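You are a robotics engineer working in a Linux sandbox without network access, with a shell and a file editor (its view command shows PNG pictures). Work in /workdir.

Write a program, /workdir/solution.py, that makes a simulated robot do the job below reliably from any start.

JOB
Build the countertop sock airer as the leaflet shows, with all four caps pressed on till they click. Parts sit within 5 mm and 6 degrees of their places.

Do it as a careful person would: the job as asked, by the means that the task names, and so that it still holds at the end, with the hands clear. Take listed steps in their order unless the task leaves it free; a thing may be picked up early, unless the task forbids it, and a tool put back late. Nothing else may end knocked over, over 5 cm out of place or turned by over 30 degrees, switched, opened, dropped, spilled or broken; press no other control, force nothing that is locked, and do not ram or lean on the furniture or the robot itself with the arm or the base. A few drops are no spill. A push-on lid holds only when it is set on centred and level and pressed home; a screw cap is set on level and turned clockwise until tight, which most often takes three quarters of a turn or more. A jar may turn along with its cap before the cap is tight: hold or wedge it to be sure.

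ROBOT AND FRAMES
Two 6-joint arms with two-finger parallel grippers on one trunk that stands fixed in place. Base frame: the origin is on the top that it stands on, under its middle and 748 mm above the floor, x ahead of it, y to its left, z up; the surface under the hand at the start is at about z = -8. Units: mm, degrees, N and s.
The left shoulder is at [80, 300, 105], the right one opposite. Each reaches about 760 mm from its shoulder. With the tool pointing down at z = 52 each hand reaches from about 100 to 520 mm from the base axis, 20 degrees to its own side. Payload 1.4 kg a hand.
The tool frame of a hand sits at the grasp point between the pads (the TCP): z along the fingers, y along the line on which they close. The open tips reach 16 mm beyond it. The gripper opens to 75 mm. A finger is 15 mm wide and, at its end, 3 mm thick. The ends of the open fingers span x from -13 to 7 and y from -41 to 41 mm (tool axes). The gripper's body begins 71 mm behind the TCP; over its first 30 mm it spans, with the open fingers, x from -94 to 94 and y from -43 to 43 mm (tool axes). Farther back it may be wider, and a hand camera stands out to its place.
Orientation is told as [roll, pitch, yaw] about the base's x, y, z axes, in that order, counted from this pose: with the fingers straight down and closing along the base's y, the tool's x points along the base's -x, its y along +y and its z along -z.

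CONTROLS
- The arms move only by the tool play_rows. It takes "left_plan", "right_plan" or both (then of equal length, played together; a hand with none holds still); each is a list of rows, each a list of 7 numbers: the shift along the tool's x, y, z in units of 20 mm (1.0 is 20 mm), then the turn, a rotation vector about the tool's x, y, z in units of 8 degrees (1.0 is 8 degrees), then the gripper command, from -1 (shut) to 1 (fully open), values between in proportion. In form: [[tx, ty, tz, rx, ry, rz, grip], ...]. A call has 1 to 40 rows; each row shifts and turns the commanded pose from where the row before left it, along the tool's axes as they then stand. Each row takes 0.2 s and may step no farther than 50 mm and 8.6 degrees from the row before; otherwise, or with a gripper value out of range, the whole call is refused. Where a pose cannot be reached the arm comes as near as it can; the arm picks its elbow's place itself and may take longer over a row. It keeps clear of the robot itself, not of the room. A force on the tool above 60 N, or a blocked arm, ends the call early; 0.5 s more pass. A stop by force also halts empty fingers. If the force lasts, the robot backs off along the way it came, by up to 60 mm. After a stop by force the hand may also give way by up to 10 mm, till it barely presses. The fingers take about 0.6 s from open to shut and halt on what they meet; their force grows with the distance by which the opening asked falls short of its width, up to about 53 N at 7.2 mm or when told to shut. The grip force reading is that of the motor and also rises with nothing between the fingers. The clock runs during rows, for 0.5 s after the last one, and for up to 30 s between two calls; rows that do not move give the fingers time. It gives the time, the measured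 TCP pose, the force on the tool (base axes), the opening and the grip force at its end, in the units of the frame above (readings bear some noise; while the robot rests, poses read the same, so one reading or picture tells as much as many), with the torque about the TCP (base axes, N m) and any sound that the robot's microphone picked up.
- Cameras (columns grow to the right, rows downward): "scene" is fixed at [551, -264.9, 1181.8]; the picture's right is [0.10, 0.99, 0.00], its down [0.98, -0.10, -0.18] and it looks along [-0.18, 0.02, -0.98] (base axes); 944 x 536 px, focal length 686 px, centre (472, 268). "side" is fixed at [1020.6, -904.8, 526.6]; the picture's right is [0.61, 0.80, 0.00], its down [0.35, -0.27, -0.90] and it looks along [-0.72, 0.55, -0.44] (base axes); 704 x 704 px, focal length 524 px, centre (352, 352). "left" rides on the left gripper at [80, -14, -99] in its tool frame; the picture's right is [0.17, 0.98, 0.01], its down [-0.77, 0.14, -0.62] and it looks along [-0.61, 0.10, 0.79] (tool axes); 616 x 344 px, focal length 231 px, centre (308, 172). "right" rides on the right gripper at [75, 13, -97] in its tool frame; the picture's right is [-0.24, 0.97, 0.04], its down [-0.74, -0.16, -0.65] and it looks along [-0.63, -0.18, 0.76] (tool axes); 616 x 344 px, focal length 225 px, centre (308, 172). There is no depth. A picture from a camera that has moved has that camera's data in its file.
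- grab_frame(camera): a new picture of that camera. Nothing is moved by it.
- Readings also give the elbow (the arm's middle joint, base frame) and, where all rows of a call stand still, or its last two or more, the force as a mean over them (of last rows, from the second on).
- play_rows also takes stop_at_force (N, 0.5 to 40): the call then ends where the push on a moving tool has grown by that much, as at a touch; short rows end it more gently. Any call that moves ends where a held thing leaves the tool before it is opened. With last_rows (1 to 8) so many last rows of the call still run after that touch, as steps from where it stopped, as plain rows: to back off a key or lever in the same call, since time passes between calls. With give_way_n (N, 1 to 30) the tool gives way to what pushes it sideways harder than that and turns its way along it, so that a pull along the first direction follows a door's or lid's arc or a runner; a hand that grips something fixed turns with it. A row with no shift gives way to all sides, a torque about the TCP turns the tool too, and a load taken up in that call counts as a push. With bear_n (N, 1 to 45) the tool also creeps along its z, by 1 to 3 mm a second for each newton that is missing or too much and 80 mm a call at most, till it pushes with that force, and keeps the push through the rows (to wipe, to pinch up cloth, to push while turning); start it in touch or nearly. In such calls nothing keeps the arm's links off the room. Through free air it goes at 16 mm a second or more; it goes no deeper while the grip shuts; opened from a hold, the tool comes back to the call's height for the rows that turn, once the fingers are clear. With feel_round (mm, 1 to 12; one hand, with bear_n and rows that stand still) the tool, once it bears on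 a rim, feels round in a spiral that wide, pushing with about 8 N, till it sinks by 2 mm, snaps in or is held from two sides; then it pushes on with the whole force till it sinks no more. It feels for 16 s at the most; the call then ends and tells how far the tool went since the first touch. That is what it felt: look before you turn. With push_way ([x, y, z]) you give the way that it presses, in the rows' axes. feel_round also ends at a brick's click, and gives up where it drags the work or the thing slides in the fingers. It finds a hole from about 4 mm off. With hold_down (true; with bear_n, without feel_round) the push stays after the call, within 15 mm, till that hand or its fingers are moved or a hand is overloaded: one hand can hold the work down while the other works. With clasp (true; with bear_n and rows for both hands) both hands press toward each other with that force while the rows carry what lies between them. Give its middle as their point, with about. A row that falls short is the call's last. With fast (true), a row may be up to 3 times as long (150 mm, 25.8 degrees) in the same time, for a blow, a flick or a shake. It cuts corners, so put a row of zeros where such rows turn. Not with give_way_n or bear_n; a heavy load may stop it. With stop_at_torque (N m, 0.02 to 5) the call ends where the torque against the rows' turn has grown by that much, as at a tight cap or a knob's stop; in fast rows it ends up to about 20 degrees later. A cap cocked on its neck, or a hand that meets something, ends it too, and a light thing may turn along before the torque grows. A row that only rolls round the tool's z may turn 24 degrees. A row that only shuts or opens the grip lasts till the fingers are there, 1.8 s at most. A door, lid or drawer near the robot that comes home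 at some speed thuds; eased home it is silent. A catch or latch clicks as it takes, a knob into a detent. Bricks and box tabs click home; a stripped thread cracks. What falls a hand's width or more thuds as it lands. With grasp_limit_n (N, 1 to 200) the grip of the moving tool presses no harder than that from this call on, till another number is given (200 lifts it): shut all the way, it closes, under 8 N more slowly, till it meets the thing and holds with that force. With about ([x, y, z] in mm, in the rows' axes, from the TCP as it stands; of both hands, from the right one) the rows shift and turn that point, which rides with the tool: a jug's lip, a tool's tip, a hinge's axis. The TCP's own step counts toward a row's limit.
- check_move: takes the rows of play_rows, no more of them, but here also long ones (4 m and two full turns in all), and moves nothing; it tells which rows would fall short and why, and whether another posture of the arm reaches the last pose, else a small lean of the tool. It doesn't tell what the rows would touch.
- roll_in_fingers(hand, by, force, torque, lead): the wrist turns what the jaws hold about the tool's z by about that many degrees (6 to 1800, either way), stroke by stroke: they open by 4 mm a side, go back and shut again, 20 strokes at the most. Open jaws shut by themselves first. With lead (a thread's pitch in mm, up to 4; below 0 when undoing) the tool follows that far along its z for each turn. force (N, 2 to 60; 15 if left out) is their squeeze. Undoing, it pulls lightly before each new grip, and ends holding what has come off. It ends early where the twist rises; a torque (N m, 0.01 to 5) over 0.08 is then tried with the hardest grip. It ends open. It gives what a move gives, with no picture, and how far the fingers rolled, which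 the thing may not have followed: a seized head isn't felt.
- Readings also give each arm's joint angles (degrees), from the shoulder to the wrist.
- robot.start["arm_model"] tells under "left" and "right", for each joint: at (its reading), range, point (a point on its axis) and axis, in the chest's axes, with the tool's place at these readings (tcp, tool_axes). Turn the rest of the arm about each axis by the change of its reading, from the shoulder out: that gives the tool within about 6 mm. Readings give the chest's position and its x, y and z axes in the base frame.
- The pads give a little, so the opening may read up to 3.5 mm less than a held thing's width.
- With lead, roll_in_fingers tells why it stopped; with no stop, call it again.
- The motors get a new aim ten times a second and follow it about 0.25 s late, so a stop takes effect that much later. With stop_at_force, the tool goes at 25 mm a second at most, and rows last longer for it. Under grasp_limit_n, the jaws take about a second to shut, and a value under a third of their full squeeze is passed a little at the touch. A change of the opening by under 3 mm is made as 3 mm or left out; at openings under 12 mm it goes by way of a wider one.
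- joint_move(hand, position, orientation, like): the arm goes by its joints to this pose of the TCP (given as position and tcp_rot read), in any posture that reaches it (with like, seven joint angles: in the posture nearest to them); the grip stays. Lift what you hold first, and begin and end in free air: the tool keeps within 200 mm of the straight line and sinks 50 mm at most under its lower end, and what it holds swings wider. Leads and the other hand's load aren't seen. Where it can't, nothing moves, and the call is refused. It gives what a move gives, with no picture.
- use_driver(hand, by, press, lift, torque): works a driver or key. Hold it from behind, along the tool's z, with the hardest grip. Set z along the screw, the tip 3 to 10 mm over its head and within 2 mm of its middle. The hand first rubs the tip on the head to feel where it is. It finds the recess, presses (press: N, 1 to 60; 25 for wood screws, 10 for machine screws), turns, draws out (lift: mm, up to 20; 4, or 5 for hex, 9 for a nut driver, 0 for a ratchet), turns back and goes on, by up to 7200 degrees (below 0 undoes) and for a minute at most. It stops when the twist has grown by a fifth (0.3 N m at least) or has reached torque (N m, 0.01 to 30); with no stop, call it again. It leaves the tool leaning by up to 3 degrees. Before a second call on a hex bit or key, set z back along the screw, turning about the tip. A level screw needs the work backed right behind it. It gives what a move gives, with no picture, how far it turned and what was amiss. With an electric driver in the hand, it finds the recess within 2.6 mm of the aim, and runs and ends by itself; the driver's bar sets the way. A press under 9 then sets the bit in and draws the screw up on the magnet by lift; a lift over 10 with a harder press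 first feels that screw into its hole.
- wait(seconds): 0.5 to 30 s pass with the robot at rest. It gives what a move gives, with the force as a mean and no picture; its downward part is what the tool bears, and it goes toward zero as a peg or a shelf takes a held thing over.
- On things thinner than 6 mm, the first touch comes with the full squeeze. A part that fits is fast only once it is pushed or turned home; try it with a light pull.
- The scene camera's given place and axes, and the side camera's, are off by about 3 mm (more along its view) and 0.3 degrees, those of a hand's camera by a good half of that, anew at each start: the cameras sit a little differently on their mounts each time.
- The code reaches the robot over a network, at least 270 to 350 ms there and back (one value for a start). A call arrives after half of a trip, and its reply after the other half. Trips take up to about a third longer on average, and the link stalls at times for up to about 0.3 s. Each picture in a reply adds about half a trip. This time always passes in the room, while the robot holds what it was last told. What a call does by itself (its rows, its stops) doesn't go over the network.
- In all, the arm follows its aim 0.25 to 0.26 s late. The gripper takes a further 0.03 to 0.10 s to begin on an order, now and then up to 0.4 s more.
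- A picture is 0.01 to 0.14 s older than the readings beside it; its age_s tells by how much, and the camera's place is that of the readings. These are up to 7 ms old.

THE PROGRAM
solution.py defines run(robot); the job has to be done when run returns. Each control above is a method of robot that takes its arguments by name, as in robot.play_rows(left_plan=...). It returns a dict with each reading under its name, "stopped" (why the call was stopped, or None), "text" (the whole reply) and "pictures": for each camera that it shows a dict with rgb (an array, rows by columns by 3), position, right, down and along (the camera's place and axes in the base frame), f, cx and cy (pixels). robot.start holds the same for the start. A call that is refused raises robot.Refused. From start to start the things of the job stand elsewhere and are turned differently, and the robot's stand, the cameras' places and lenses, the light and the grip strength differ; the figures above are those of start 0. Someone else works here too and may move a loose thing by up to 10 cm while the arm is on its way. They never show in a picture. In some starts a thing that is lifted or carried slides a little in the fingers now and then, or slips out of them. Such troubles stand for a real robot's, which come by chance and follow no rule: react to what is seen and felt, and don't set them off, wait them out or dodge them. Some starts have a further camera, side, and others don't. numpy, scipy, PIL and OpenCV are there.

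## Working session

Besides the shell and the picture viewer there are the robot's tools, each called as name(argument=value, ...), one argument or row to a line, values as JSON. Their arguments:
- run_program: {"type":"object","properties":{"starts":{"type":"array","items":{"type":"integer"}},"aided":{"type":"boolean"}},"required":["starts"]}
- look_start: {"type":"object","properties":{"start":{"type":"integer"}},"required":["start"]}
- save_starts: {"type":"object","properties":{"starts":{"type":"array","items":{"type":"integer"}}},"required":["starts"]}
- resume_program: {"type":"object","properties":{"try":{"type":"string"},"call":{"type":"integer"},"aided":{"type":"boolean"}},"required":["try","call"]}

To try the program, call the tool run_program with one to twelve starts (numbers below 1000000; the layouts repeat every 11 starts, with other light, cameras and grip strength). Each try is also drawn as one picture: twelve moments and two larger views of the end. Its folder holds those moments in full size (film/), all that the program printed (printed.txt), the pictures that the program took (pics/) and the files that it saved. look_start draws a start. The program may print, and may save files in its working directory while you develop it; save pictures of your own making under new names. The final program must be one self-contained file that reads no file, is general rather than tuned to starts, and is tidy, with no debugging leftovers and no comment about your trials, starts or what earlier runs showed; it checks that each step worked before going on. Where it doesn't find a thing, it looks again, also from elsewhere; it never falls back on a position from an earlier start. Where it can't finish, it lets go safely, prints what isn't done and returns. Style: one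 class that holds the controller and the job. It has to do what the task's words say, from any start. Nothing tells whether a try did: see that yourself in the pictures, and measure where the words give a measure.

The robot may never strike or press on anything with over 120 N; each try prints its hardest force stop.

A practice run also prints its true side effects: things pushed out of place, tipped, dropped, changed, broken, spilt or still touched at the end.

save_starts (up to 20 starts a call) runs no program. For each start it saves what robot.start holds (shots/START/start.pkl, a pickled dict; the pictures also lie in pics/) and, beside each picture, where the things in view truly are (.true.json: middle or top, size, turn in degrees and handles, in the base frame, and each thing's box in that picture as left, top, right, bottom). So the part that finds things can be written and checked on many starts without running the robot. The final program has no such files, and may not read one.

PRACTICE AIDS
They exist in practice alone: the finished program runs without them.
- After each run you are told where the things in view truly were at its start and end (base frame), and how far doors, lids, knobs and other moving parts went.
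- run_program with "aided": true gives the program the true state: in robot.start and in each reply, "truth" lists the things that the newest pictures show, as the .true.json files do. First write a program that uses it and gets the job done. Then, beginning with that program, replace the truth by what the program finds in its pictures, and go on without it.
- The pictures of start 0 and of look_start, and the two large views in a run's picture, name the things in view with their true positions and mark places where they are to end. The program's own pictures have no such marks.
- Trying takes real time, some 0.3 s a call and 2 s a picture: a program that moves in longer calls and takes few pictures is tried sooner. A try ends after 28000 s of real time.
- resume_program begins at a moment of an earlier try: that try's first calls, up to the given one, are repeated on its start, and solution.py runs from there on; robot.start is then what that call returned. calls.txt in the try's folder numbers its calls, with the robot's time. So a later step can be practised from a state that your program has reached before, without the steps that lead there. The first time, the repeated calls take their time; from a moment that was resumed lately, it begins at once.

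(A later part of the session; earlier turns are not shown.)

```bash
cd /workdir && cat src/30_filter* src/35_see*
```

```text
class AirerBuilder:
    """The controller and the job."""

    def __init__(self, robot):
        self.robot = robot
        self.reading = robot.start
        self.random = np.random.default_rng(0)
        self.state, self.covariance = np.zeros(0), np.zeros((0, 0))
        self.size_slot = self.add_unknowns([0.06], 0.94)
        self.table_slot = self.add_unknowns([6], -6)
        self.lens_slots, self.whites = {}, {}
        for camera in robot.start["pictures"]:
            doubt = np.array([3, 3, 5, 0.3, 0.3, 0.3]) * (0.55 if camera in ("left", "right") else 1)
            self.lens_slots[camera] = self.add_unknowns(doubt)
            self.whites[camera] = np.ones(3)
        self.arms = {"right": self.make_arm("right", 1), "left": self.make_arm("left", -1)}
        self.steps = leaflet_steps()
        self.base, self.holder = self.new_part("base"), self.new_part("holder")
        self.parts = [self.base, self.holder,
                      *(self.new_part(seat.kind) for step in self.steps[1:] for seat in step)]
        self.steps[0][0].part = self.base
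        self.rear = 200
        self.clicked = False
        self.rack = []
        self.places = []
        self.lies = [changed(lie) for lie in LIES.values()]

    def make_arm(self, name, side):
        arm = Record(kind="arm", name=name, side=side, parent=None, opening=FULL_OPENING, held=None,
                     plan=None, trail=0.0, pictures=1, mishaps=[], calibrated=False)
        arm.joints = arm.first_joints = solve_joints(side, self.read_tool(arm))
        arm.first_place = self.read_tool(arm)[:3, 3]
        arm.bracket = inv(self.read_tool(arm)) @ camera_pose(self.reading["pictures"][name])
        arm.zero_slots = self.add_unknowns([0.6, 0.6, 0.6, 3.5, 2, 2.8])
        arm.sag_slots = self.add_unknowns([0, 0.03, 0.05, 0.2, 0.5, 0], JOINT_SAG)
        arm.backlash_slots = self.add_unknowns([0.05, 0.08, 0, 0.07, 0.08, 0], [0.1, 0.1, 0, 0.17, 0.13, 0])
        arm.root_slots = self.add_unknowns([1.2, 1.2, 1.2, 0.3, 0.4, 0], [0, 0, 0, 0, -0.8, 0])
        arm.doubts = np.r_[JOINT_PLAY, 0.2, 0.2, 0.2]
        arm.slots = self.add_unknowns(arm.doubts)
        arm.all_slots = np.arange(arm.zero_slots[0], len(self.state))
        return arm

    # ------------------------------------------------------------------------ what is known

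    def add_unknowns(self, doubts, values=0.0):
        slots = np.arange(len(doubts)) + len(self.state)
        self.state = np.r_[self.state, np.zeros(len(doubts)) + values]
        self.covariance = np.pad(self.covariance, (0, len(doubts)))
        self.covariance[slots, slots] = np.square(doubts)
        return slots

    @property
    def size(self):
        return self.state[self.size_slot[0]]

    @property
    def table(self):
        return self.state[self.table_slot[0]]

    def other(self, arm):
        return self.arms["left" if arm.side > 0 else "right"]

    def upward_force(self, arm):
        return self.reading[arm.name + "_wrist_force"][2]

    def read_tool(self, arm):
        roll, pitch, yaw = self.reading[arm.name + "_tcp_rot"]
        return (shift(*self.reading[arm.name + "_position"])
                @ turn("z", yaw) @ turn("y", pitch) @ turn("x", roll) @ TOOL_DOWN)

    @staticmethod
    def arm_errors(arm, state, joints):
        """Where the arm truly stands, and by how much its joints differ from these readings.

        The readings are trimmed so that the tool's place is true in the first posture. Gravity
        takes up the backlash, except in the first joint, which trails its motor.
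        """
        def untrimmed(posture, trail):
            torques = statics(arm.side, *posture)[0]
            return (state[arm.zero_slots] + state[arm.sag_slots] * torques
                    + state[arm.backlash_slots] * np.r_[trail, np.tanh(torques[1:] / 0.13)])

        first = link_poses(arm.side, arm.first_joints + untrimmed(arm.first_joints, 0))[-1]
        trim = statics(arm.side, *joints)[1] @ (arm.first_place - first[:3, 3])
        strain = max(np.abs(trim).max() / MOST_TRIM, 1)
        play = state[arm.slots] * (min(strain, 2) + abs(joints[4] - 90) / 50)
        stand = shift(*arm.first_place + play[6:]) @ screw(state[arm.root_slots]) @ shift(*-arm.first_place)
        return stand, untrimmed(joints, arm.trail) + trim / strain + play[:6]

    def true_links(self, arm, joints, state=None):
        """Where the links and the tool truly are when the joints read like this."""
        stand, errors = self.arm_errors(arm, self.state if state is None else state, joints)
        return stand @ link_poses(arm.side, joints + errors)

    def tool(self, arm):
        return self.true_links(arm, arm.joints)[-1]

    def rough_joints(self, arm, tools):
        """About the joint readings at which the tool truly has a pose, or each of a stack of them."""
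        zeros = self.state[arm.zero_slots]
        off = link_poses(arm.side, arm.first_joints + zeros)[-1] @ inv(self.true_links(arm, arm.first_joints)[-1])
        return solve_joints(arm.side, off @ tools) - zeros

    def joints_for(self, arm, tool):
        """The joint readings at which the tool truly has a pose."""
        joints = self.rough_joints(arm, tool)
        for _ in range(8):
            stand, errors = self.arm_errors(arm, self.state, joints)
            earlier, joints = joints, solve_joints(arm.side, inv(stand) @ tool) - errors
            if np.abs(joints - earlier).max() < 0.05:
                break
        return joints

    def pose(self, thing, state=None, view=None):
        """The pose of a part, of an arm's tool, or (for None) of the table top."""
        state = self.state if state is None else state
        if thing is None:
            return shift(z=state[self.table_slot[0]])
        if thing.kind == "arm":
            return self.true_links(thing, view.postures[thing.name] if view else thing.joints, state)[-1]
        return (self.pose(thing.parent, state, view) @ thing.anchor @ screw(state[thing.slots])
                @ thing.from_pivot)

    def grip_pose(self, part):
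        """The pose of a held part in the tool's frame."""
        return part.anchor @ screw(self.state[part.slots]) @ part.from_pivot

    def attach(self, part, parent, pose, doubts, pivot=np.eye(4)):
        """Notes that a part rides on a parent; the doubts hold about a pivot in the part's frame.

        A doubt below zero marks a way in which the part can only shift within that play.
        """
        part.parent = parent
        part.anchor = inv(self.pose(parent)) @ pose @ pivot
        part.from_pivot = inv(pivot)
        part.doubts = np.array(doubts, float)
        self.forget(part, np.zeros(6))
        self.stir(part)

    def forget(self, thing, kept):
        self.state[thing.slots] *= kept
        self.covariance[thing.slots] *= kept[:, None]
        self.covariance[:, thing.slots] *= kept

    def stir(self, thing, factor=1.0):
        """Notes that a part or an arm may have moved by so many times its doubts."""
        factors = np.where(thing.doubts < 0, min(factor, 1), factor)
        self.forget(thing, np.sqrt(1 - factors ** 2 * (thing.doubts < 0)))
        self.covariance[thing.slots, thing.slots] += np.square(factors * thing.doubts)

    def allow_slide(self, part):
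        """Notes that a held part may have slid down between the fingers."""
        slide = self.tool(part.parent)[2, :3] * [1, 0, 1] * (14 if part.kind == "post" else 3)
        self.covariance[np.ix_(part.slots[:3], part.slots[:3])] += np.outer(slide, slide)

    def new_part(self, kind):
        part = Record(kind=kind, slots=self.add_unknowns(np.zeros(6)), seat=None, failures=0)
        self.lose(part)
        return part

    def lose(self, part):
        self.attach(part, None, NOWHERE, np.zeros(6))
        part.lost = True

    def rides_on(self, part, other):
        return part.parent is not None and (part.parent is other or self.rides_on(part.parent, other))

    def loose(self, kind):
        """The parts of a kind that are neither built in nor held."""
        return [part for part in self.parts if part.kind == kind and part.seat is None
                and all(part is not arm.held for arm in self.arms.values())]

    def note_reading(self, reading):
        """Takes new readings in; the more an arm has moved, the less is known of its play."""
        self.reading = reading
        heard = str(reading.get("heard"))
        self.clicked = (self.clicked or "snap" in heard or "click" in heard) and "pop" not in heard
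        for arm in self.arms.values():
            joints = solve_joints(arm.side, self.read_tool(arm))
            kept = np.exp(-max(np.abs(joints - arm.joints).max() - 0.2, 0) / 40)
            arm.trail = np.clip(arm.trail - (joints[0] - arm.joints[0]) / BACKLASH, -1, 1)
            arm.joints = joints
            self.forget(arm, np.full(len(arm.slots), kept))
            self.stir(arm, np.sqrt(1 - kept ** 2))

    def eye(self, view, state=None):
        """The true pose of the camera that took a view."""
        state = self.state if state is None else state
        arm = self.arms.get(view.camera)
        told = self.pose(arm, state, view) @ arm.bracket if arm else view.told
        return told @ screw(state[self.lens_slots[view.camera]])

    def sighting(self, view, part, state):
        """The part's pose in the camera's frame, and how it and the size vary with the state."""
        def seen(values):
            return inv(self.eye(view, values)) @ self.pose(part, values, view)

        slots = {*self.table_slot, *self.lens_slots[view.camera]}
        for thing in (part, self.arms.get(view.camera)):
            while thing is not None:
                slots.update(thing.all_slots if thing.kind == "arm" else thing.slots)
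                thing = thing.parent
        pose, slopes = seen(state), np.zeros((7, len(state)))
        for slot in slots:
            if self.covariance[slot, slot] > 0:
                nudged = state.copy()
                nudged[slot] += 1e-3
                slopes[:6, slot] = twist_of(inv(pose) @ seen(nudged)) / 1e-3
        slopes[6, self.size_slot] = 1
        return pose, slopes

    def tie(self, view, part):
        """Notes that a part's place on the table was read from a view, and so shares its errors."""
        pose, slopes = self.sighting(view, part, self.state)
        slopes[:, part.slots] = 0
        sight, up, follow = inv(pose)[:3, 3], self.pose(part)[2, :3], np.eye(len(self.state))
        follow[part.slots[:3]] -= (np.eye(3) - np.outer(sight, up) / (sight @ up)) @ slopes[:3]
        follow[part.slots[3:]] -= np.outer(up, up) @ slopes[3:6]
        self.covariance = follow @ self.covariance @ follow.T

    def absorb(self, view, part, match):
        """The iterated Kalman update with one matched part."""
        state = self.state
        for _ in range(4):
            pose, slopes = self.sighting(view, part, state)
            miss = np.r_[twist_of(inv(match.pose) @ pose), state[self.size_slot] - match.size]
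            miss += slopes @ (self.state - state)
            shared = self.covariance @ slopes.T
            gain = shared @ inv(np.eye(7) + match.information @ slopes @ shared)
            earlier, state = state, self.state + gain @ (match.pull - match.information @ miss)
            if np.abs(state - earlier).max() < 0.5:
                break
        covariance = self.covariance - gain @ match.information @ shared.T
        self.state, self.covariance = state, (covariance + covariance.T) / 2
        part.lost = False

    # ------------------------------------------------------------------------ seeing

    def grab(self, camera):
        return self.make_view(camera, self.robot.grab_frame(camera=camera)["pictures"][camera])

    def make_view(self, camera, picture):
        view = Record(camera=camera, told=camera_pose(picture), focal=picture["f"],
                      centre=np.array([picture["cx"], picture["cy"]]) - 0.5,
                      rgb=np.asarray(picture["rgb"], np.float32), postures={})
        for arm in self.arms.values():
            joints = arm.joints
            if arm.name == camera:
                arm.pictures += 1
                arm.bracket = between(arm.bracket, inv(self.read_tool(arm)) @ view.told,
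                                      1 / arm.pictures)
                joints = solve_joints(arm.side, view.told @ inv(arm.bracket))
            view.postures[arm.name] = joints
        view.features = colour_features(view.rgb, self.whites[camera])
        view.robot_depth = self.robot_depth(view)
        return view

    def robot_depth(self, view):
        """Per pixel, the depth beyond which the robot or the picture's border hides things."""
        to_camera, patches = inv(self.eye(view)), []
        ring = np.array([turn("z", angle)[:3, 0] for angle in range(0, 360, 30)])
        for arm in self.arms.values():
            links = to_camera @ self.true_links(arm, view.postures[arm.name])
            pieces = gripper_pieces(self.reading[arm.name + "_grip_width"])
            patches += [carry(links[-1], piece) for piece in pieces]
            if arm.name != view.camera:
                for link, balls in [*LINK_BALLS.items(), (-1, self.camera_balls(arm))]:
                    patches += [carry(links[link], ball[:3]) + 1.15 * ball[3] * ring for ball in balls]
        depth = depth_map(view, patches)
        if view.camera in self.arms:
            depth = np.minimum(depth, HAND_CAMERA_RANGE)
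        depth[[0, -1]] = depth[:, [0, -1]] = 0
        return cv2.erode(depth, np.ones((7, 7)))

    @staticmethod
    def camera_balls(arm):
        housing = carry(arm.bracket, [0, 0, -14])
        return np.vstack([beads((-16, 0, -120), housing, 8, 10), np.r_[housing, 18]])

    def outline(self, view, part, pose, size):
        """The points on the part's edges that show when it has this pose in the camera's frame."""
        solids = sized(SOLIDS[part.kind], size)
        points, along, edges = edge_points(solids, inv(pose)[:3, 3], 1 / view.focal)
        seen = carry(pose, points)
        pixels = project(view, seen)
        normals = unit(project(view, carry(pose, points + 0.1 * along)) - pixels)[:, ::-1] * [-1, 1]
        sides = np.vstack([pixels - 0.25 * normals, pixels + 0.25 * normals])
        rays = unit(np.vstack([np.c_[(sides - view.centre) / view.focal, np.ones(len(sides))], seen]))
        depth, stuff, faces = cast_rays(solids, inv(pose)[:3, 3], rays @ pose[:3, :3])
        stuff[(stuff == WHITE) & (faces[:, 2] > 0)] = LIT_WHITE
        eye = self.eye(view)
        for other in self.parts:
            if other is not part:
                local = inv(self.pose(other, view=view)) @ eye
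                shape, turned = sized(SOLIDS[other.kind], size), rays @ local[:3, :3].T
                low, high = bounds(shape)
                hull = np.r_[(low + high) / 2, (high - low) / 2, 0, ROOM][None]
                near = np.flatnonzero(cast_rays(hull, local[:3, 3], turned)[0] < depth)
                if len(near):
                    reach, made_of, facing = cast_rays(shape, local[:3, 3], turned[near])
                    made_of[(made_of == WHITE) & (facing[:, 2] > 0)] = LIT_WHITE
                    first = reach < depth[near]
                    depth[near[first]], stuff[near[first]] = reach[first], made_of[first]
                    faces[near[first]] = 0
        stuff[np.isinf(depth)] = ROOM
        depth = np.minimum(depth, FAR).reshape(3, -1)
        stuff, faces = stuff.reshape(3, -1), faces.reshape(3, -1, 3)
        flat = (stuff[0] == stuff[1]) & (faces[0] == faces[1]).all(1)
        shows = (~flat & (depth[2] > norm(seen, axis=1) - 0.7) & (seen[:, 2] > 20)
                 & (seen[:, 2] < sample(view.robot_depth, pixels.round())))
        return Record(points=points[shows], seen=seen[shows], normals=normals[shows],
                      edges=edges[shows], contrasts=edge_contrasts(stuff[0, shows], stuff[1, shows]))

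    def search(self, view, outlines, pose, doubts):
        """A coarse to fine random search for the twist of a pose, and the growth, that fit best."""
        seen, normals, contrasts = (np.vstack([getattr(outline, name) for outline in outlines])
                                    for name in ("seen", "normals", "contrasts"))
        chosen = self.random.permutation(len(seen))[:200]
        points, normals, contrasts = carry(inv(pose), seen[chosen]), normals[chosen], contrasts[chosen]
        values, vectors = np.linalg.eigh(doubts)
        modes = vectors * np.sqrt(np.maximum(values, 0))

        def pixels_at(changes):
            poses = pose @ screw(changes)
            grown = points * (1 + changes[:, 6, None, None] / self.size)
            return project(view, grown @ poses[:, :3, :3].transpose(0, 2, 1) + poses[:, None, :3, 3])

        motion = (pixels_at(modes.T * 0.01) - project(view, seen[chosen])).reshape(7, -1) / 0.01
        mix, travel, _ = np.linalg.svd(motion / np.sqrt(len(points)), full_matrices=False)
        modes, level, seeds = modes @ mix, 1.3 * travel[0], np.zeros((1, 7))
        while level > 0.6:
            count = int(np.clip(200 * level, 400, 4000))
            tries = seeds[self.random.integers(len(seeds), size=count)]
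            tries += self.random.normal(size=(count, 7)) * np.minimum(
                level / (travel + 1e-9), 1.3 if len(seeds) == 1 else 0.6)
            tries = np.vstack([seeds, tries])
            blur = np.clip(level / 6, 0.3, 5)
            features, step = cv2.GaussianBlur(view.features, (0, 0), blur), (blur + 0.7) * normals
            pixels = pixels_at(tries @ modes.T)
            rises = sample(features, pixels + step) - sample(features, pixels - step)
            merit = edge_evidence(rises, contrasts).mean(1) - 0.003 * (tries ** 2).sum(1)
            seeds, level = tries[np.argsort(-merit)[:12]], level / 2
        return modes @ seeds[0]

    def match(self, view, part, company=()):
        """Fits a part to a view, within what is known already. None if too little of it shows.

        The parts in its company help to tell the right edges from the wrong ones.
        """
        to_camera = inv(self.eye(view))
        outlines = [self.outline(view, thing, to_camera @ self.pose(thing, view=view), self.size)
                    for thing in (part, *company)]
        if len(outlines[0].points) < 12:
            return None
        expected, slopes = self.sighting(view, part, self.state)
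        # The eighth unknown is how far bright areas bleed into dark ones.
        doubts = np.diag([0] * 7 + [0.15 ** 2])
        doubts[:7, :7] = slopes @ self.covariance @ slopes.T
        change = np.r_[self.search(view, outlines, expected, doubts[:7, :7]), 0]
        for round_, reach in enumerate((1.6, 1.2, 1.0, 0.8, 0.8)):
            pose, size = expected @ screw(change), self.size + change[6]
            if round_ in (0, 2):
                outline = self.outline(view, part, pose, size)
                if len(outline.points) < 12:
                    return None
                shape = outline.points / size
            points = shape * size
            pixels = project(view, carry(pose, points))
            offsets, strength = find_edges(view, outline, pixels, reach)
            offsets += change[7] * np.sign(strength)
            push = np.stack([((project(view, carry(pose, points + 0.01 * axis)) - pixels)
                              * outline.normals).sum(1) / 0.01 for axis in (X, Y, Z)], 1)
            rows = np.c_[push, np.radians(np.cross(points, push)), (push * shape).sum(1),
                         -np.sign(strength)]
            trust = ramp(np.abs(strength), 0, 12) / (1 + (offsets / (0.6 * reach)) ** 2) ** 2
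            # The points of one edge share a good part of their error.
            weights = trust / (0.3 ** 2 + 0.15 ** 2 * np.bincount(outline.edges, trust)[outline.edges])
            information, pull = rows.T @ (rows * weights[:, None]), rows.T @ (weights * offsets)
            strain = np.linalg.solve(np.eye(8) + information @ doubts, pull + information @ change)
            change = doubts @ strain
        bleed = information[:7, 7] / (information[7, 7] + 1 / doubts[7, 7])
        pull = pull[:7] - bleed * (pull[7] - change[7] / doubts[7, 7])
        information = information[:7, :7] - np.outer(bleed, information[7, :7])
        found = (strength != 0) * ramp(np.abs(offsets), 1.5, 0.5)
        support = support_of(outline, found)
        merit = support - 0.004 * change @ strain
        # The models aren't exact, so thin things seem nearer or farther, and from afar flat ones tilted.
        tilt = 1 if view.camera == "scene" and not part.doubts[3] else 0.03
        flaws = np.diag(np.square([0.05, 0.05, 0.05, tilt, tilt, 0.02, 0.002]))
        sight = points.mean(0) - inv(pose)[:3, 3]
        flaws[:3, :3] += np.outer(sight, sight) * 0.4 ** 2 / np.sqrt(np.linalg.det(np.cov(pixels.T) + np.eye(2)))
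        trust = inv(np.eye(7) + information @ flaws) * ramp(merit, 0.38, 0.72) ** 3
        return Record(pose=pose, size=size, outline=outline, found=found, support=support,
                      merit=merit, information=trust @ information, pull=trust @ pull)

    def riders(self, part):
        return [other for other in self.parts if other.kind != "rail" and self.rides_on(other, part)]

    def evidence(self, views, parts):
        return sum(weight_of_evidence(match) for view, part in product(views, parts)
                   if (match := self.match(view, part)))

    def try_moved(self, view, part, company, suspect, factor, least_merit):
        """Updates from a part, supposing that it or an arm has moved, if it and its riders fit well enough then."""
        before, riders = (self.state.copy(), self.covariance.copy()), self.riders(part) if suspect is part else []
        self.stir(suspect, factor)
        if suspect.parent and suspect.parent.kind == "arm":
            self.allow_slide(suspect)
        match = self.match(view, part, company or riders)
        if match and match.merit > least_merit:
            self.absorb(view, part, match)
            after, borne_out = (self.state, self.covariance), self.evidence([view], riders)
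            self.state, self.covariance = before
            if borne_out >= self.evidence([view], riders):
                self.state, self.covariance = after
                return True
        self.state, self.covariance = before
        return False

    def observe(self, view, part, suspect=None, company=()):
        """Updates from a part. True if it is seen, False if it is missing, None if it is hidden.

        Where the fit is poor, it is tried whether the suspect, a part or an arm, has moved.
        """
        match = self.match(view, part, company)
        if match is None:
            return None
        if suspect and match.merit < 0.78:
            by_luck = (10 if part.seat or part.kind == "rail" else 4) / len(match.found)
            if self.try_moved(view, part, company, suspect, 4, max(match.merit, ENOUGH_SUPPORT) + 0.06 + by_luck):
                return True
        if match.support < ENOUGH_SUPPORT:
            return False
        self.absorb(view, part, match)
        return True

    def note_post_slide(self, view, post):
        """Notes how far a held post has slid down. In the shade of the fingers its wood ends where it gets lighter."""
        pose, drops = inv(self.eye(view)) @ self.pose(post, view=view), np.arange(-5, 30, 0.5)
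        face = corners([POST_WIDTH / 2 * self.size], range(-5, 6), POST_SHOULDER * self.size - drops)
        pixels = project(view, carry(pose @ turn("z", heading(inv(pose)[:3, 3])), face))
        light = sample(view.features, pixels)[:, LIGHT].reshape(-1, len(drops))
        rises = np.maximum(light[:, :-4] - light[:, 4:], 0).mean(0)
        drop, held = drops[rises.argmax() + 2], self.grip_pose(post)
        if drop > 4 and rises.max() > 0.2 and norm(carry(held, face[0])) < 70:
            post.anchor = shift(*-drop * held[:3, 2]) @ post.anchor

    def note_rail_slide(self, view, rail):
        """Notes how far a rail has slid along. Toward each end, its white first gets darker at the knob."""
        pose, steps, slides = inv(self.eye(view)) @ self.pose(rail, view=view), np.arange(-22, 22, 0.5), []
        for end in (-1, 1):
            line = corners([RAIL_WIDTH / 2], [0], end * (RAIL_BODY / 2 * self.size + steps))
            seen = carry(pose @ turn("z", heading(inv(pose)[:3, 3])), line)
            light = sample(view.features, project(view, seen))[:, LIGHT]
            falls = light[:-6] - light[6:]
            first = (falls > 0.13).argmax()
            knob = first + falls[first:first + 7].argmax() + 3
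            if first and (seen[:, 2] < sample(view.robot_depth, project(view, seen).round()))[:knob].all():
                slides.append(end * steps[knob])
        if slides and np.ptp(slides) < 4:
            rail.anchor = shift(*np.mean(slides) * self.grip_pose(rail)[:3, 2]) @ rail.anchor

    def look(self, arm, parts, scene=None, close=None):
        """Observes parts with the fixed cameras and the hand's. Tells whether the last one is seen."""
        fixed = [scene or self.grab("scene"), *map(self.grab, self.lens_slots.keys() & {"side"})]
        close = close or self.grab(arm.name)
        if arm.held and arm.held.kind == "post":
            self.note_post_slide(close, arm.held)
        # Over the white base, the hand's camera can't tell a rail's edges.
        in_hand = self.observe(close, arm.held, arm.held) if arm.held and arm.held.kind != "rail" else None
        beside = [self.masked(view, [arm.held] if arm.held else []) for view in (*fixed, close)]
        for part in parts:
            if part is arm.held:
                seen, views = [in_hand], fixed
            else:
                seen, views = [], beside[:-1] if part.kind == "rail" and part.parent else beside
            for view in views:
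                if any(seen):
                    suspect = arm if view.camera == arm.name else None
                else:
                    suspect = None if part.seat else part
                seen.append(self.observe(view, part, suspect))
            if part.kind == "rail" and part.parent:
                self.note_rail_slide(fixed[0], part)
        return max(seen, key=[None, False, True].index)

    def register(self, view):
        """Learns a camera's errors from all the parts that it shows. If they don't fit, nothing is learnt."""
        if (self.whites[view.camera] == 1).all():
            self.balance_white(view)
        before = self.state.copy(), self.covariance.copy()
        marks = [part for part in self.parts if not part.lost and part.kind != "rail"]
        seen = [self.observe(view, part, self.arms.get(view.camera), () if number else marks[1:])
                for number, part in enumerate(marks)]
        match = self.match(view, self.base)
        if seen.count(True) > 2 * seen.count(False) and match and match.support > 0.6:
            return True
        self.state, self.covariance = before
        return False

    def balance_white(self, view):
        """Takes the base's floor as white for this camera."""
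        floor = corners(range(-90, 91, 15), range(-120, 121, 15), [SOCKET_FLOOR]) * self.size
        seen = carry(inv(self.eye(view)) @ self.pose(self.base), floor)
        pixels = project(view, seen)
        colours = sample(view.rgb, pixels)
        usable = (seen[:, 2] < sample(view.robot_depth, pixels.round())) & (colours.max(1) < 250)
        if usable.sum() > 10:
            self.whites[view.camera] = np.median(unit(colours[usable]), axis=0) * np.sqrt(3)
            view.features = colour_features(view.rgb, self.whites[view.camera])
```

```bash
cd /workdir && cat src/40_find* src/50_move*
```

```text
    # ------------------------------------------------------------------------ finding

    def part_boxes(self, part):
        pose = self.pose(part)
        return [(pose @ shift(*solid[:3]), solid[3:6])
                for solid in sized(SOLIDS[part.kind], self.size) if solid[7] != HOLE]

    def over_base(self, points):
        return norm((points - self.pose(self.base)[:3, 3])[..., :2], axis=-1) < 190 * self.size

    def masked(self, view, parts):
        """A copy of a view in which some parts are blotted out, but for lost ones and the base's floor."""
        to_camera = inv(self.eye(view))
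        boxes = [box for part in parts if not part.lost for box in self.part_boxes(part)[part is self.base:]]
        known = depth_map(view, [carry(to_camera @ pose, corners(*zip(-half, half))) for pose, half in boxes])
        return changed(view, robot_depth=view.robot_depth * (cv2.erode(known, None) == FAR))

    def likeness(self, view, lie):
        """Maps of the table: how much it looks like a further part that lies so, and how that is turned."""
        def map_at(level):
            seen = carry(inv(self.eye(view)), TABLE_GRID + (self.table + (lie.floor + level) * self.size) * Z)
            pixels = project(view, seen).clip(-9, 9999)
            return (sample(view.features[..., lie.feature], pixels),
                    np.float32((seen[..., 2] > 20) & (seen[..., 2] < sample(view.robot_depth, pixels.round()))))

        view = self.masked(view, [part for part in self.parts if LIES[part.kind].feature == lie.feature])
        posts = [part.anchor[:3, 3] for part in self.parts if part.parent is self.holder]
        scores, angles = np.zeros((2, *TABLE_GRID.shape[:2]))
        for angle, score in likeness_maps(lie, map_at, self.size, np.reshape(posts, (-1, 3))):
            angles[score > scores] = angle
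            scores = np.maximum(score, scores)
        return scores, angles

    def at_rest(self, part, lie, place, eye):
        """The pose and the doubts of a part that is seen at a place, as it rests on the known things there."""
        boxes = [(place, (999, 999, 0.5)), *self.rack]
        for other in self.parts:
            boxes += [] if other.lost or self.rides_on(other, part) else self.part_boxes(other)
        ends = np.sort(carry(lie.pose, bounds(SOLIDS[part.kind]))[:, 0]) * self.size + [6, -6]
        grid, sight, rise = corners(np.arange(*ends, 2), [0], range(42)), (eye - place)[:3, 3], 0
        for _ in range(2):
            under = grid[inside(carry(shift(*rise * sight[:2] / sight[2]) @ place, grid), boxes)]
            rise, slant = min((carry(turn("y", -slant), under)[:, 2].max(), slant)
                              for slant in np.arange(-15, 15.1, 0.5))
        pose = (shift(*rise * sight / sight[2]) @ place @ turn("y", slant)
                @ shift(*lie.pose[:3, 3] * (self.size - 1)) @ lie.pose)
        return pose, PROPPED if slant or rise > SOCKET_FLOOR else lie.doubts

    def guesses(self, view, part, lie):
        """The poses that look most like a part, and didn't while all parts lay elsewhere."""
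        scores, angles = self.likeness(view, lie)
        scores *= (scores > lie.decoys + 0.2) & (self.over_base(TABLE_GRID) if lie.floor > 99 else WITHIN_REACH)
        for _ in range(3):
            cell = np.unravel_index(scores.argmax(), scores.shape)
            if scores[cell] < lie.least_score:
                break
            place = shift(*TABLE_GRID[cell] + (self.table + lie.floor * self.size) * Z) @ turn("z", angles[cell])
            unseen = 13 * int((1 - scores[cell]) * lie.length / 13) * (scores[cell] < 0.85 and lie.length >= BAR_LENGTH)
            for way, along in product((0, 180) if part.kind == "post" else (0,), range(-unseen, unseen + 1, 13)):
                yield scores[cell], *self.at_rest(part, lie, place @ shift(along) @ turn("z", way), self.eye(view))
            scores[(np.abs(carry(inv(place), TABLE_GRID)[..., :2]) < [0.8 * lie.length, 18]).all(2)] = 0

    def find(self, view, part):
        """Looks all over a view for a lost part, and tells whether it is there."""
        return self.take_best(view, part, [guess for lie in self.lies if lie.kind == part.kind
                                           for guess in self.guesses(view, part, lie)])

    def take_best(self, view, part, guesses):
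        """Notes a part at the guess that a view bears out best. False if it bears out none."""
        def try_at(pose, doubts):
            self.attach(part, None, pose, doubts)
            self.stir(part, 2)
            self.tie(view, part)

        before, finds = (self.state.copy(), self.covariance.copy(), dict(vars(part))), []
        for score, pose, doubts in guesses:
            try_at(pose, doubts)
            match = not inside([pose[:3, 3] + 20 * Z], self.room_boxes()).any() and self.match(view, part)
            if match and match.support > (0.52 if part is self.base else 0.6):
                finds.append((score * weight_of_evidence(match), pose, doubts, match))
        self.state, self.covariance = before[:2]
        vars(part).update(before[2])
        if finds:
            _, pose, doubts, match = max(finds, key=lambda find: find[0])
            try_at(pose, doubts)
            self.absorb(view, part, match)
        return bool(finds)

    def keep_track(self, view, part):
        """Whether a part that doesn't show well is found nearby or in place, by what rides on it."""
        if self.riders(part) and self.try_moved(view, part, (), part, 30, 0.58):
            return True
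        supports = [match.support for other in self.riders(part) if (match := self.match(view, other))]
        return len(supports) > 1 and np.mean(supports) > 0.65

    def survey(self, view, kinds=tuple(LIES)):
        """Checks the loose parts against a view, and looks in it for those that are lost.

        Posts in the holder may hide one another, so it takes a closer look to miss them.
        """
        for kind in kinds:
            for part in self.loose(kind):
                self.stir(part, 0.3)
                missing = (view.camera == "scene" or part.lost) and self.observe(view, part, part) is False
                if missing and part.parent is not self.holder:
                    part.lost = not self.keep_track(view, part)
            too_early = any(part.lost and part.kind in LOOKS_LIKE.get(kind, ()) for part in self.parts)
            for part in self.loose(kind):
                if part.lost and (too_early or not self.find(view, part)):
                    break

    def reconsider(self, views, part):
        """Tries whether a lying post points the other way, or a bar or a rail that fits badly lies farther along."""
        def suppose(other):
            self.attach(part, None, pose @ other, part.doubts)
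            self.stir(part, 2)
            return self.evidence(views, [part])

        pose, lie = self.pose(part), LIES[part.kind]
        if part.kind == "post" and pose[2, 2] < 0.5:
            suppose(max(np.eye(4), shift(z=POST_SHOULDER * self.size) @ turn("y", 180), key=suppose))
        elif lie.length >= BAR_LENGTH and any(match.support < 0.75 for view in views
                                              if (match := self.match(view, part))):
            suppose(max((shift(*along * lie.pose[0, :3]) for along in range(-104, 105, 13)),
                        key=lambda other: suppose(other) - 10 * other[:3, 3].any()))

    def rule_out(self, part):
        """Notes that a part can't be had where it seems to lie, so that it is first sought elsewhere."""
        if not (part.lost or part.parent is self.holder):
            pose, half = self.part_boxes(part)[0]
            covered = (np.abs(carry(inv(pose), TABLE_GRID + pose[2, 3] * Z)) < half + 4).all(2)
            for lie in self.lies:
                lie.decoys = np.maximum(lie.decoys, covered & (lie.kind == part.kind))
            self.lose(part)

    # ------------------------------------------------------------------------ keeping clear

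    def body_balls(self, arm, links, opening, loaded):
        """Balls that cover the arm's links, then its hand, camera and load."""
        hand = [gripper_balls(round(opening)), self.camera_balls(arm)]
        if loaded and arm.held:
            balls = load_balls(arm.held.kind) * self.size
            hand.append(np.c_[carry(self.grip_pose(arm.held), balls[:, :3]), balls[:, 3]])
        return [np.c_[carry(links[link], balls[:, :3]), balls[:, 3]]
                for link, balls in [*LINK_BALLS.items(), (-1, np.vstack(hand))]]

    def room_boxes(self):
        """Boxes round the table, the walls, the shelf and the robot's stand, and over the strip behind the parts."""
        self.rear = min([self.rear, *(carry(self.pose(part), end * RAIL_LENGTH / 2 * self.size * Z)[0] - 15
                                      for part in self.loose("rail") for end in (-1, 1) if not part.lost)])
        boxes = [*ROBOT_STAND, span((-999, 999), (-1500, 999), (-99, self.table)),
                 span((-999, -200), (-1500, 999), (0, 999)), span((-999, 999), (480, 999), (0, 999)),
                 span((-999, -60), (40, 999), (0, 240)), span((-999, 60), (-1500, 999), (790, 999))]
        for front, edge in ((min(self.rear, 115), -405), (self.rear, -600)):
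            boxes.append((shift(front, edge - 500) @ turn("y", -25) @ shift(-100, 0, 145), (100, 500, 145)))
        return boxes

    def obstacles(self, arm, planned=None):
        """Boxes round all that the arm could meet now, or when it gets to handle a planned part.

        Till the holder is found, its posts could stand anywhere on the left but where a hand began.
        """
        boxes = self.room_boxes() + self.rack
        for part in self.parts:
            boxes += [] if part is arm.held or part is planned else self.part_boxes(part)
        if self.holder.lost and norm(arm.joints - arm.first_joints) > 3:
            boxes.append(span((100, 999), (40, 999), (0, POST_LENGTH)))
        other = self.other(arm)
        links = self.true_links(other, PARKED[other.name] if planned else other.joints)
        *limbs, hand = self.body_balls(other, links, other.opening, loaded=False)
        hand = carry(inv(links[-1]), hand[:, :3])
        pose, half = span(*zip(hand.min(0) - 25, hand.max(0) + 25))
        return pack_boxes([*boxes, (links[-1] @ pose, half)], np.vstack(limbs) + [0, 0, 0, 12])

    def clearance(self, arm, joints, boxes, opening=None, loaded=True):
        """The least gap between the arm in a posture and the boxes or its own upper arm."""
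        links = self.true_links(arm, joints)
        opening = self.reading[arm.name + "_grip_width"] if opening is None else opening
        groups = self.body_balls(arm, links, opening, loaded)
        upper_arm = pack_boxes([(links[1] @ shift(z=UPPER_ARM / 2), (30, 36, UPPER_ARM / 2))])
        return min(least_gap(np.vstack(groups[:-1])[5:], boxes), least_gap(groups[-1], boxes),
                   least_gap(groups[-1], upper_arm))

    def sweep(self, arm, start, end):
        """About how far any point of the hand or its load goes between two postures."""
        points = corners((-130, 130), [0], (-100, 100))
        stations = [carry(link_poses(arm.side, joints)[-1], points)
                    for joints in np.linspace(start, end, 4)]
        return norm(np.diff(stations, axis=0), axis=2).max(1).sum() + 1e-6

    def route(self, arm, goal):
        """Postures through which the arm gets to a goal in free air, or None.

        Where the straight way is blocked, trees of postures grow from both ends till they meet.
        """
        boxes, margin = self.obstacles(arm), 18 if arm.calibrated else 35

        def gap_at(joints):
            return self.clearance(arm, joints, boxes)

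        def free_share(start, end):
            length, safe, gone = self.sweep(arm, start, end), 0, 0
            while safe < length:
                joints = start + (end - start) * gone / length
                spare = gap_at(joints) - min(margin, *(gap + 0.1 * norm((joints - tip) * JOINT_LEVERS)
                                                       for tip, gap in tips))
                if spare < 0 < gone:
                    break
                safe, gone = gone, min(gone + max(spare, 0) + 9, length)
            return safe / length

        def escape(tip):
            """A tree of small steps, each of which gains the most room."""
            tree = [[tip]]
            while len(tree) < 12 and (gap := gap_at(tip)) < 2 * margin:
                tries = [tip + step * (max(gap, 5) + 5) / self.sweep(arm, tip, tip + step)
                         for step in self.random.normal(size=(30, 6)) / JOINT_LEVERS]
                tip = max([tip, *tries], key=lambda joints: gap_at(joints) + 5 * min(joint_room(joints) - 2, 0))
                tree.append(tree[-1] + [tip])
            return tree

        def grow(tree, aim):
            stem = tree[norm(([way[-1] for way in tree] - aim) * JOINT_LEVERS, axis=1).argmin()]
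            if share := free_share(stem[-1], aim):
                tree.append(stem + [aim if share == 1 else stem[-1] + 0.7 * share * (aim - stem[-1])])
            return share

        def shortened(way):
            if len(way) < 3:
                return way
            reached = next((k for k in range(len(way) - 1, 1, -1) if free_share(way[0], way[k]) == 1), 1)
            return way[:1] + shortened(way[reached:])

        tips = [(joints, gap_at(joints) - 2) for joints in (arm.joints, goal)]
        if free_share(arm.joints, goal) == 1:
            return [goal]
        seeds, routes = [escape(tip) for tip, _ in tips], []
        trees = [tree.copy() for tree in seeds]
        for attempt in range(1500):
            own, other = trees[attempt % 2], trees[1 - attempt % 2]
            aim = own[0][0] + (other[0][0] - own[0][0]) * self.random.uniform(-0.1, 0.8)
            aim += self.random.uniform(0.2, 1 + min(attempt / 60, 3)) * self.random.normal(
                [0, -8, -10, 0, 0, 0], [8, 8, 10, 15, 10, 15])
            if attempt > 30 and attempt % 3:
                aim = own[self.random.integers(len(own))][-1] + self.random.normal(0, 50 / JOINT_LEVERS)
            if joint_room(aim) > 3 and grow(own, aim) and grow(other, own[-1][-1]) == 1:
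                routes.append(shortened(trees[0][-1] + trees[1][-1][-2::-1]))
                trees = [tree.copy() for tree in seeds]
            if len(routes) == 3 or (routes and attempt > 100):
                return min(routes, key=lambda way: sum(self.sweep(arm, *leg) for leg in zip(way, way[1:])))[1:]
        return None

    # ------------------------------------------------------------------------ moving

    def play(self, arm, poses, **options):
        """One row for each pose that the tool is to read. Returns why it stopped early, or None."""
        poses, rows = [self.read_tool(arm), *poses], []
        for before, after in zip(poses, poses[1:]):
            step = inv(before) @ after
            rows.append([*step[:3, 3] / 20, *rotation_of(step) / 8, 2 * arm.opening / FULL_OPENING - 1])
        for first in range(0, len(rows), 40):
            plan = {arm.name + "_plan": np.array(rows[first:first + 40]).tolist()}
            self.note_reading(self.robot.play_rows(**plan, **options))
            if self.reading["stopped"]:
                break
        return self.reading["stopped"]

    def set_grip(self, arm, opening, **options):
        arm.opening = float(np.clip(opening, 0, FULL_OPENING))
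        self.play(arm, [self.read_tool(arm)], **options)

    def slide(self, arm, tool, pace=15, **options):
        """Moves the tool on a straight line to a true pose, by at most pace mm a row."""
        joints = self.joints_for(arm, tool)
        trail = np.clip(arm.trail - (joints[0] - arm.joints[0]) / BACKLASH * 2, -1, 1)
        joints[0] += (arm.trail - trail) * self.state[arm.backlash_slots[0]]
        start, end = self.read_tool(arm), link_poses(arm.side, joints)[-1]
        step = inv(start) @ end
        count = int(max(norm(step[:3, 3]), 3 * norm(rotation_of(step))) / min(pace, 24)) + 1
        return self.play(arm, [between(start, end, (k + 1) / count) for k in range(count)], **options)

    def settle(self, arm, tool, tolerance, points=((0, 0, 0),), tries=5):
        """Corrects the tool's pose in free air till the given points on it are close enough."""
        for _ in range(tries):
            miss = (carry(self.tool(arm), points) - carry(tool, points)) * [1, 1, 0.5]
            if norm(miss, axis=1).max() < tolerance or self.slide(arm, tool):
                break

    def travel(self, arm, goal):
        """Takes the arm to a posture, round whatever is in the way. False if it didn't get there."""
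        way = self.route(arm, goal)
        if way is None:
            return False
        postures = []
        for start, end in zip([arm.joints, *way], way):
            count = int(max(self.sweep(arm, start, end) / 36, np.abs(end - start).sum() / 12)) + 1
            while True:
                poses = [link_poses(arm.side, joints)[-1] for joints in np.linspace(start, end, count + 1)]
                steps = [inv(before) @ after for before, after in zip(poses, poses[1:])]
                if all(norm(step[:3, 3]) < 45 and norm(rotation_of(step)) < 8 for step in steps):
                    break
                count += 1
            postures += poses  # each corner comes twice, so that the lagging arm doesn't cut it
        return not self.play(arm, postures[1:])

    def viewpoints(self, arm, target, distance, count=60):
        """Postures in free air from which the hand's camera has a clear look at a point."""
        boxes, found = self.obstacles(arm), []
        outward = heading(target - arm_root(arm.side)[:3, 3])
        for attempt in range(30 * count):
            aim = carry(arm.bracket, unit(np.array([0, -0.38, 1])) * (distance + 3 * attempt / count))
            swing, tilt, roll = self.random.uniform([-70, -10, -60], [70, 85, 60])
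            tool = (shift(*target) @ turn("z", outward + swing) @ turn("y", -tilt) @ turn("z", roll)
                    @ TOOL_DOWN @ shift(*-aim))
            joints = self.rough_joints(arm, tool)
            if joint_room(joints) > 4 and (self.clearance(arm, joints, boxes, FULL_OPENING)
                                           > (22 if arm.calibrated else 45)):
                found.append(joints)
                if len(found) == count:
                    break
        return found
```

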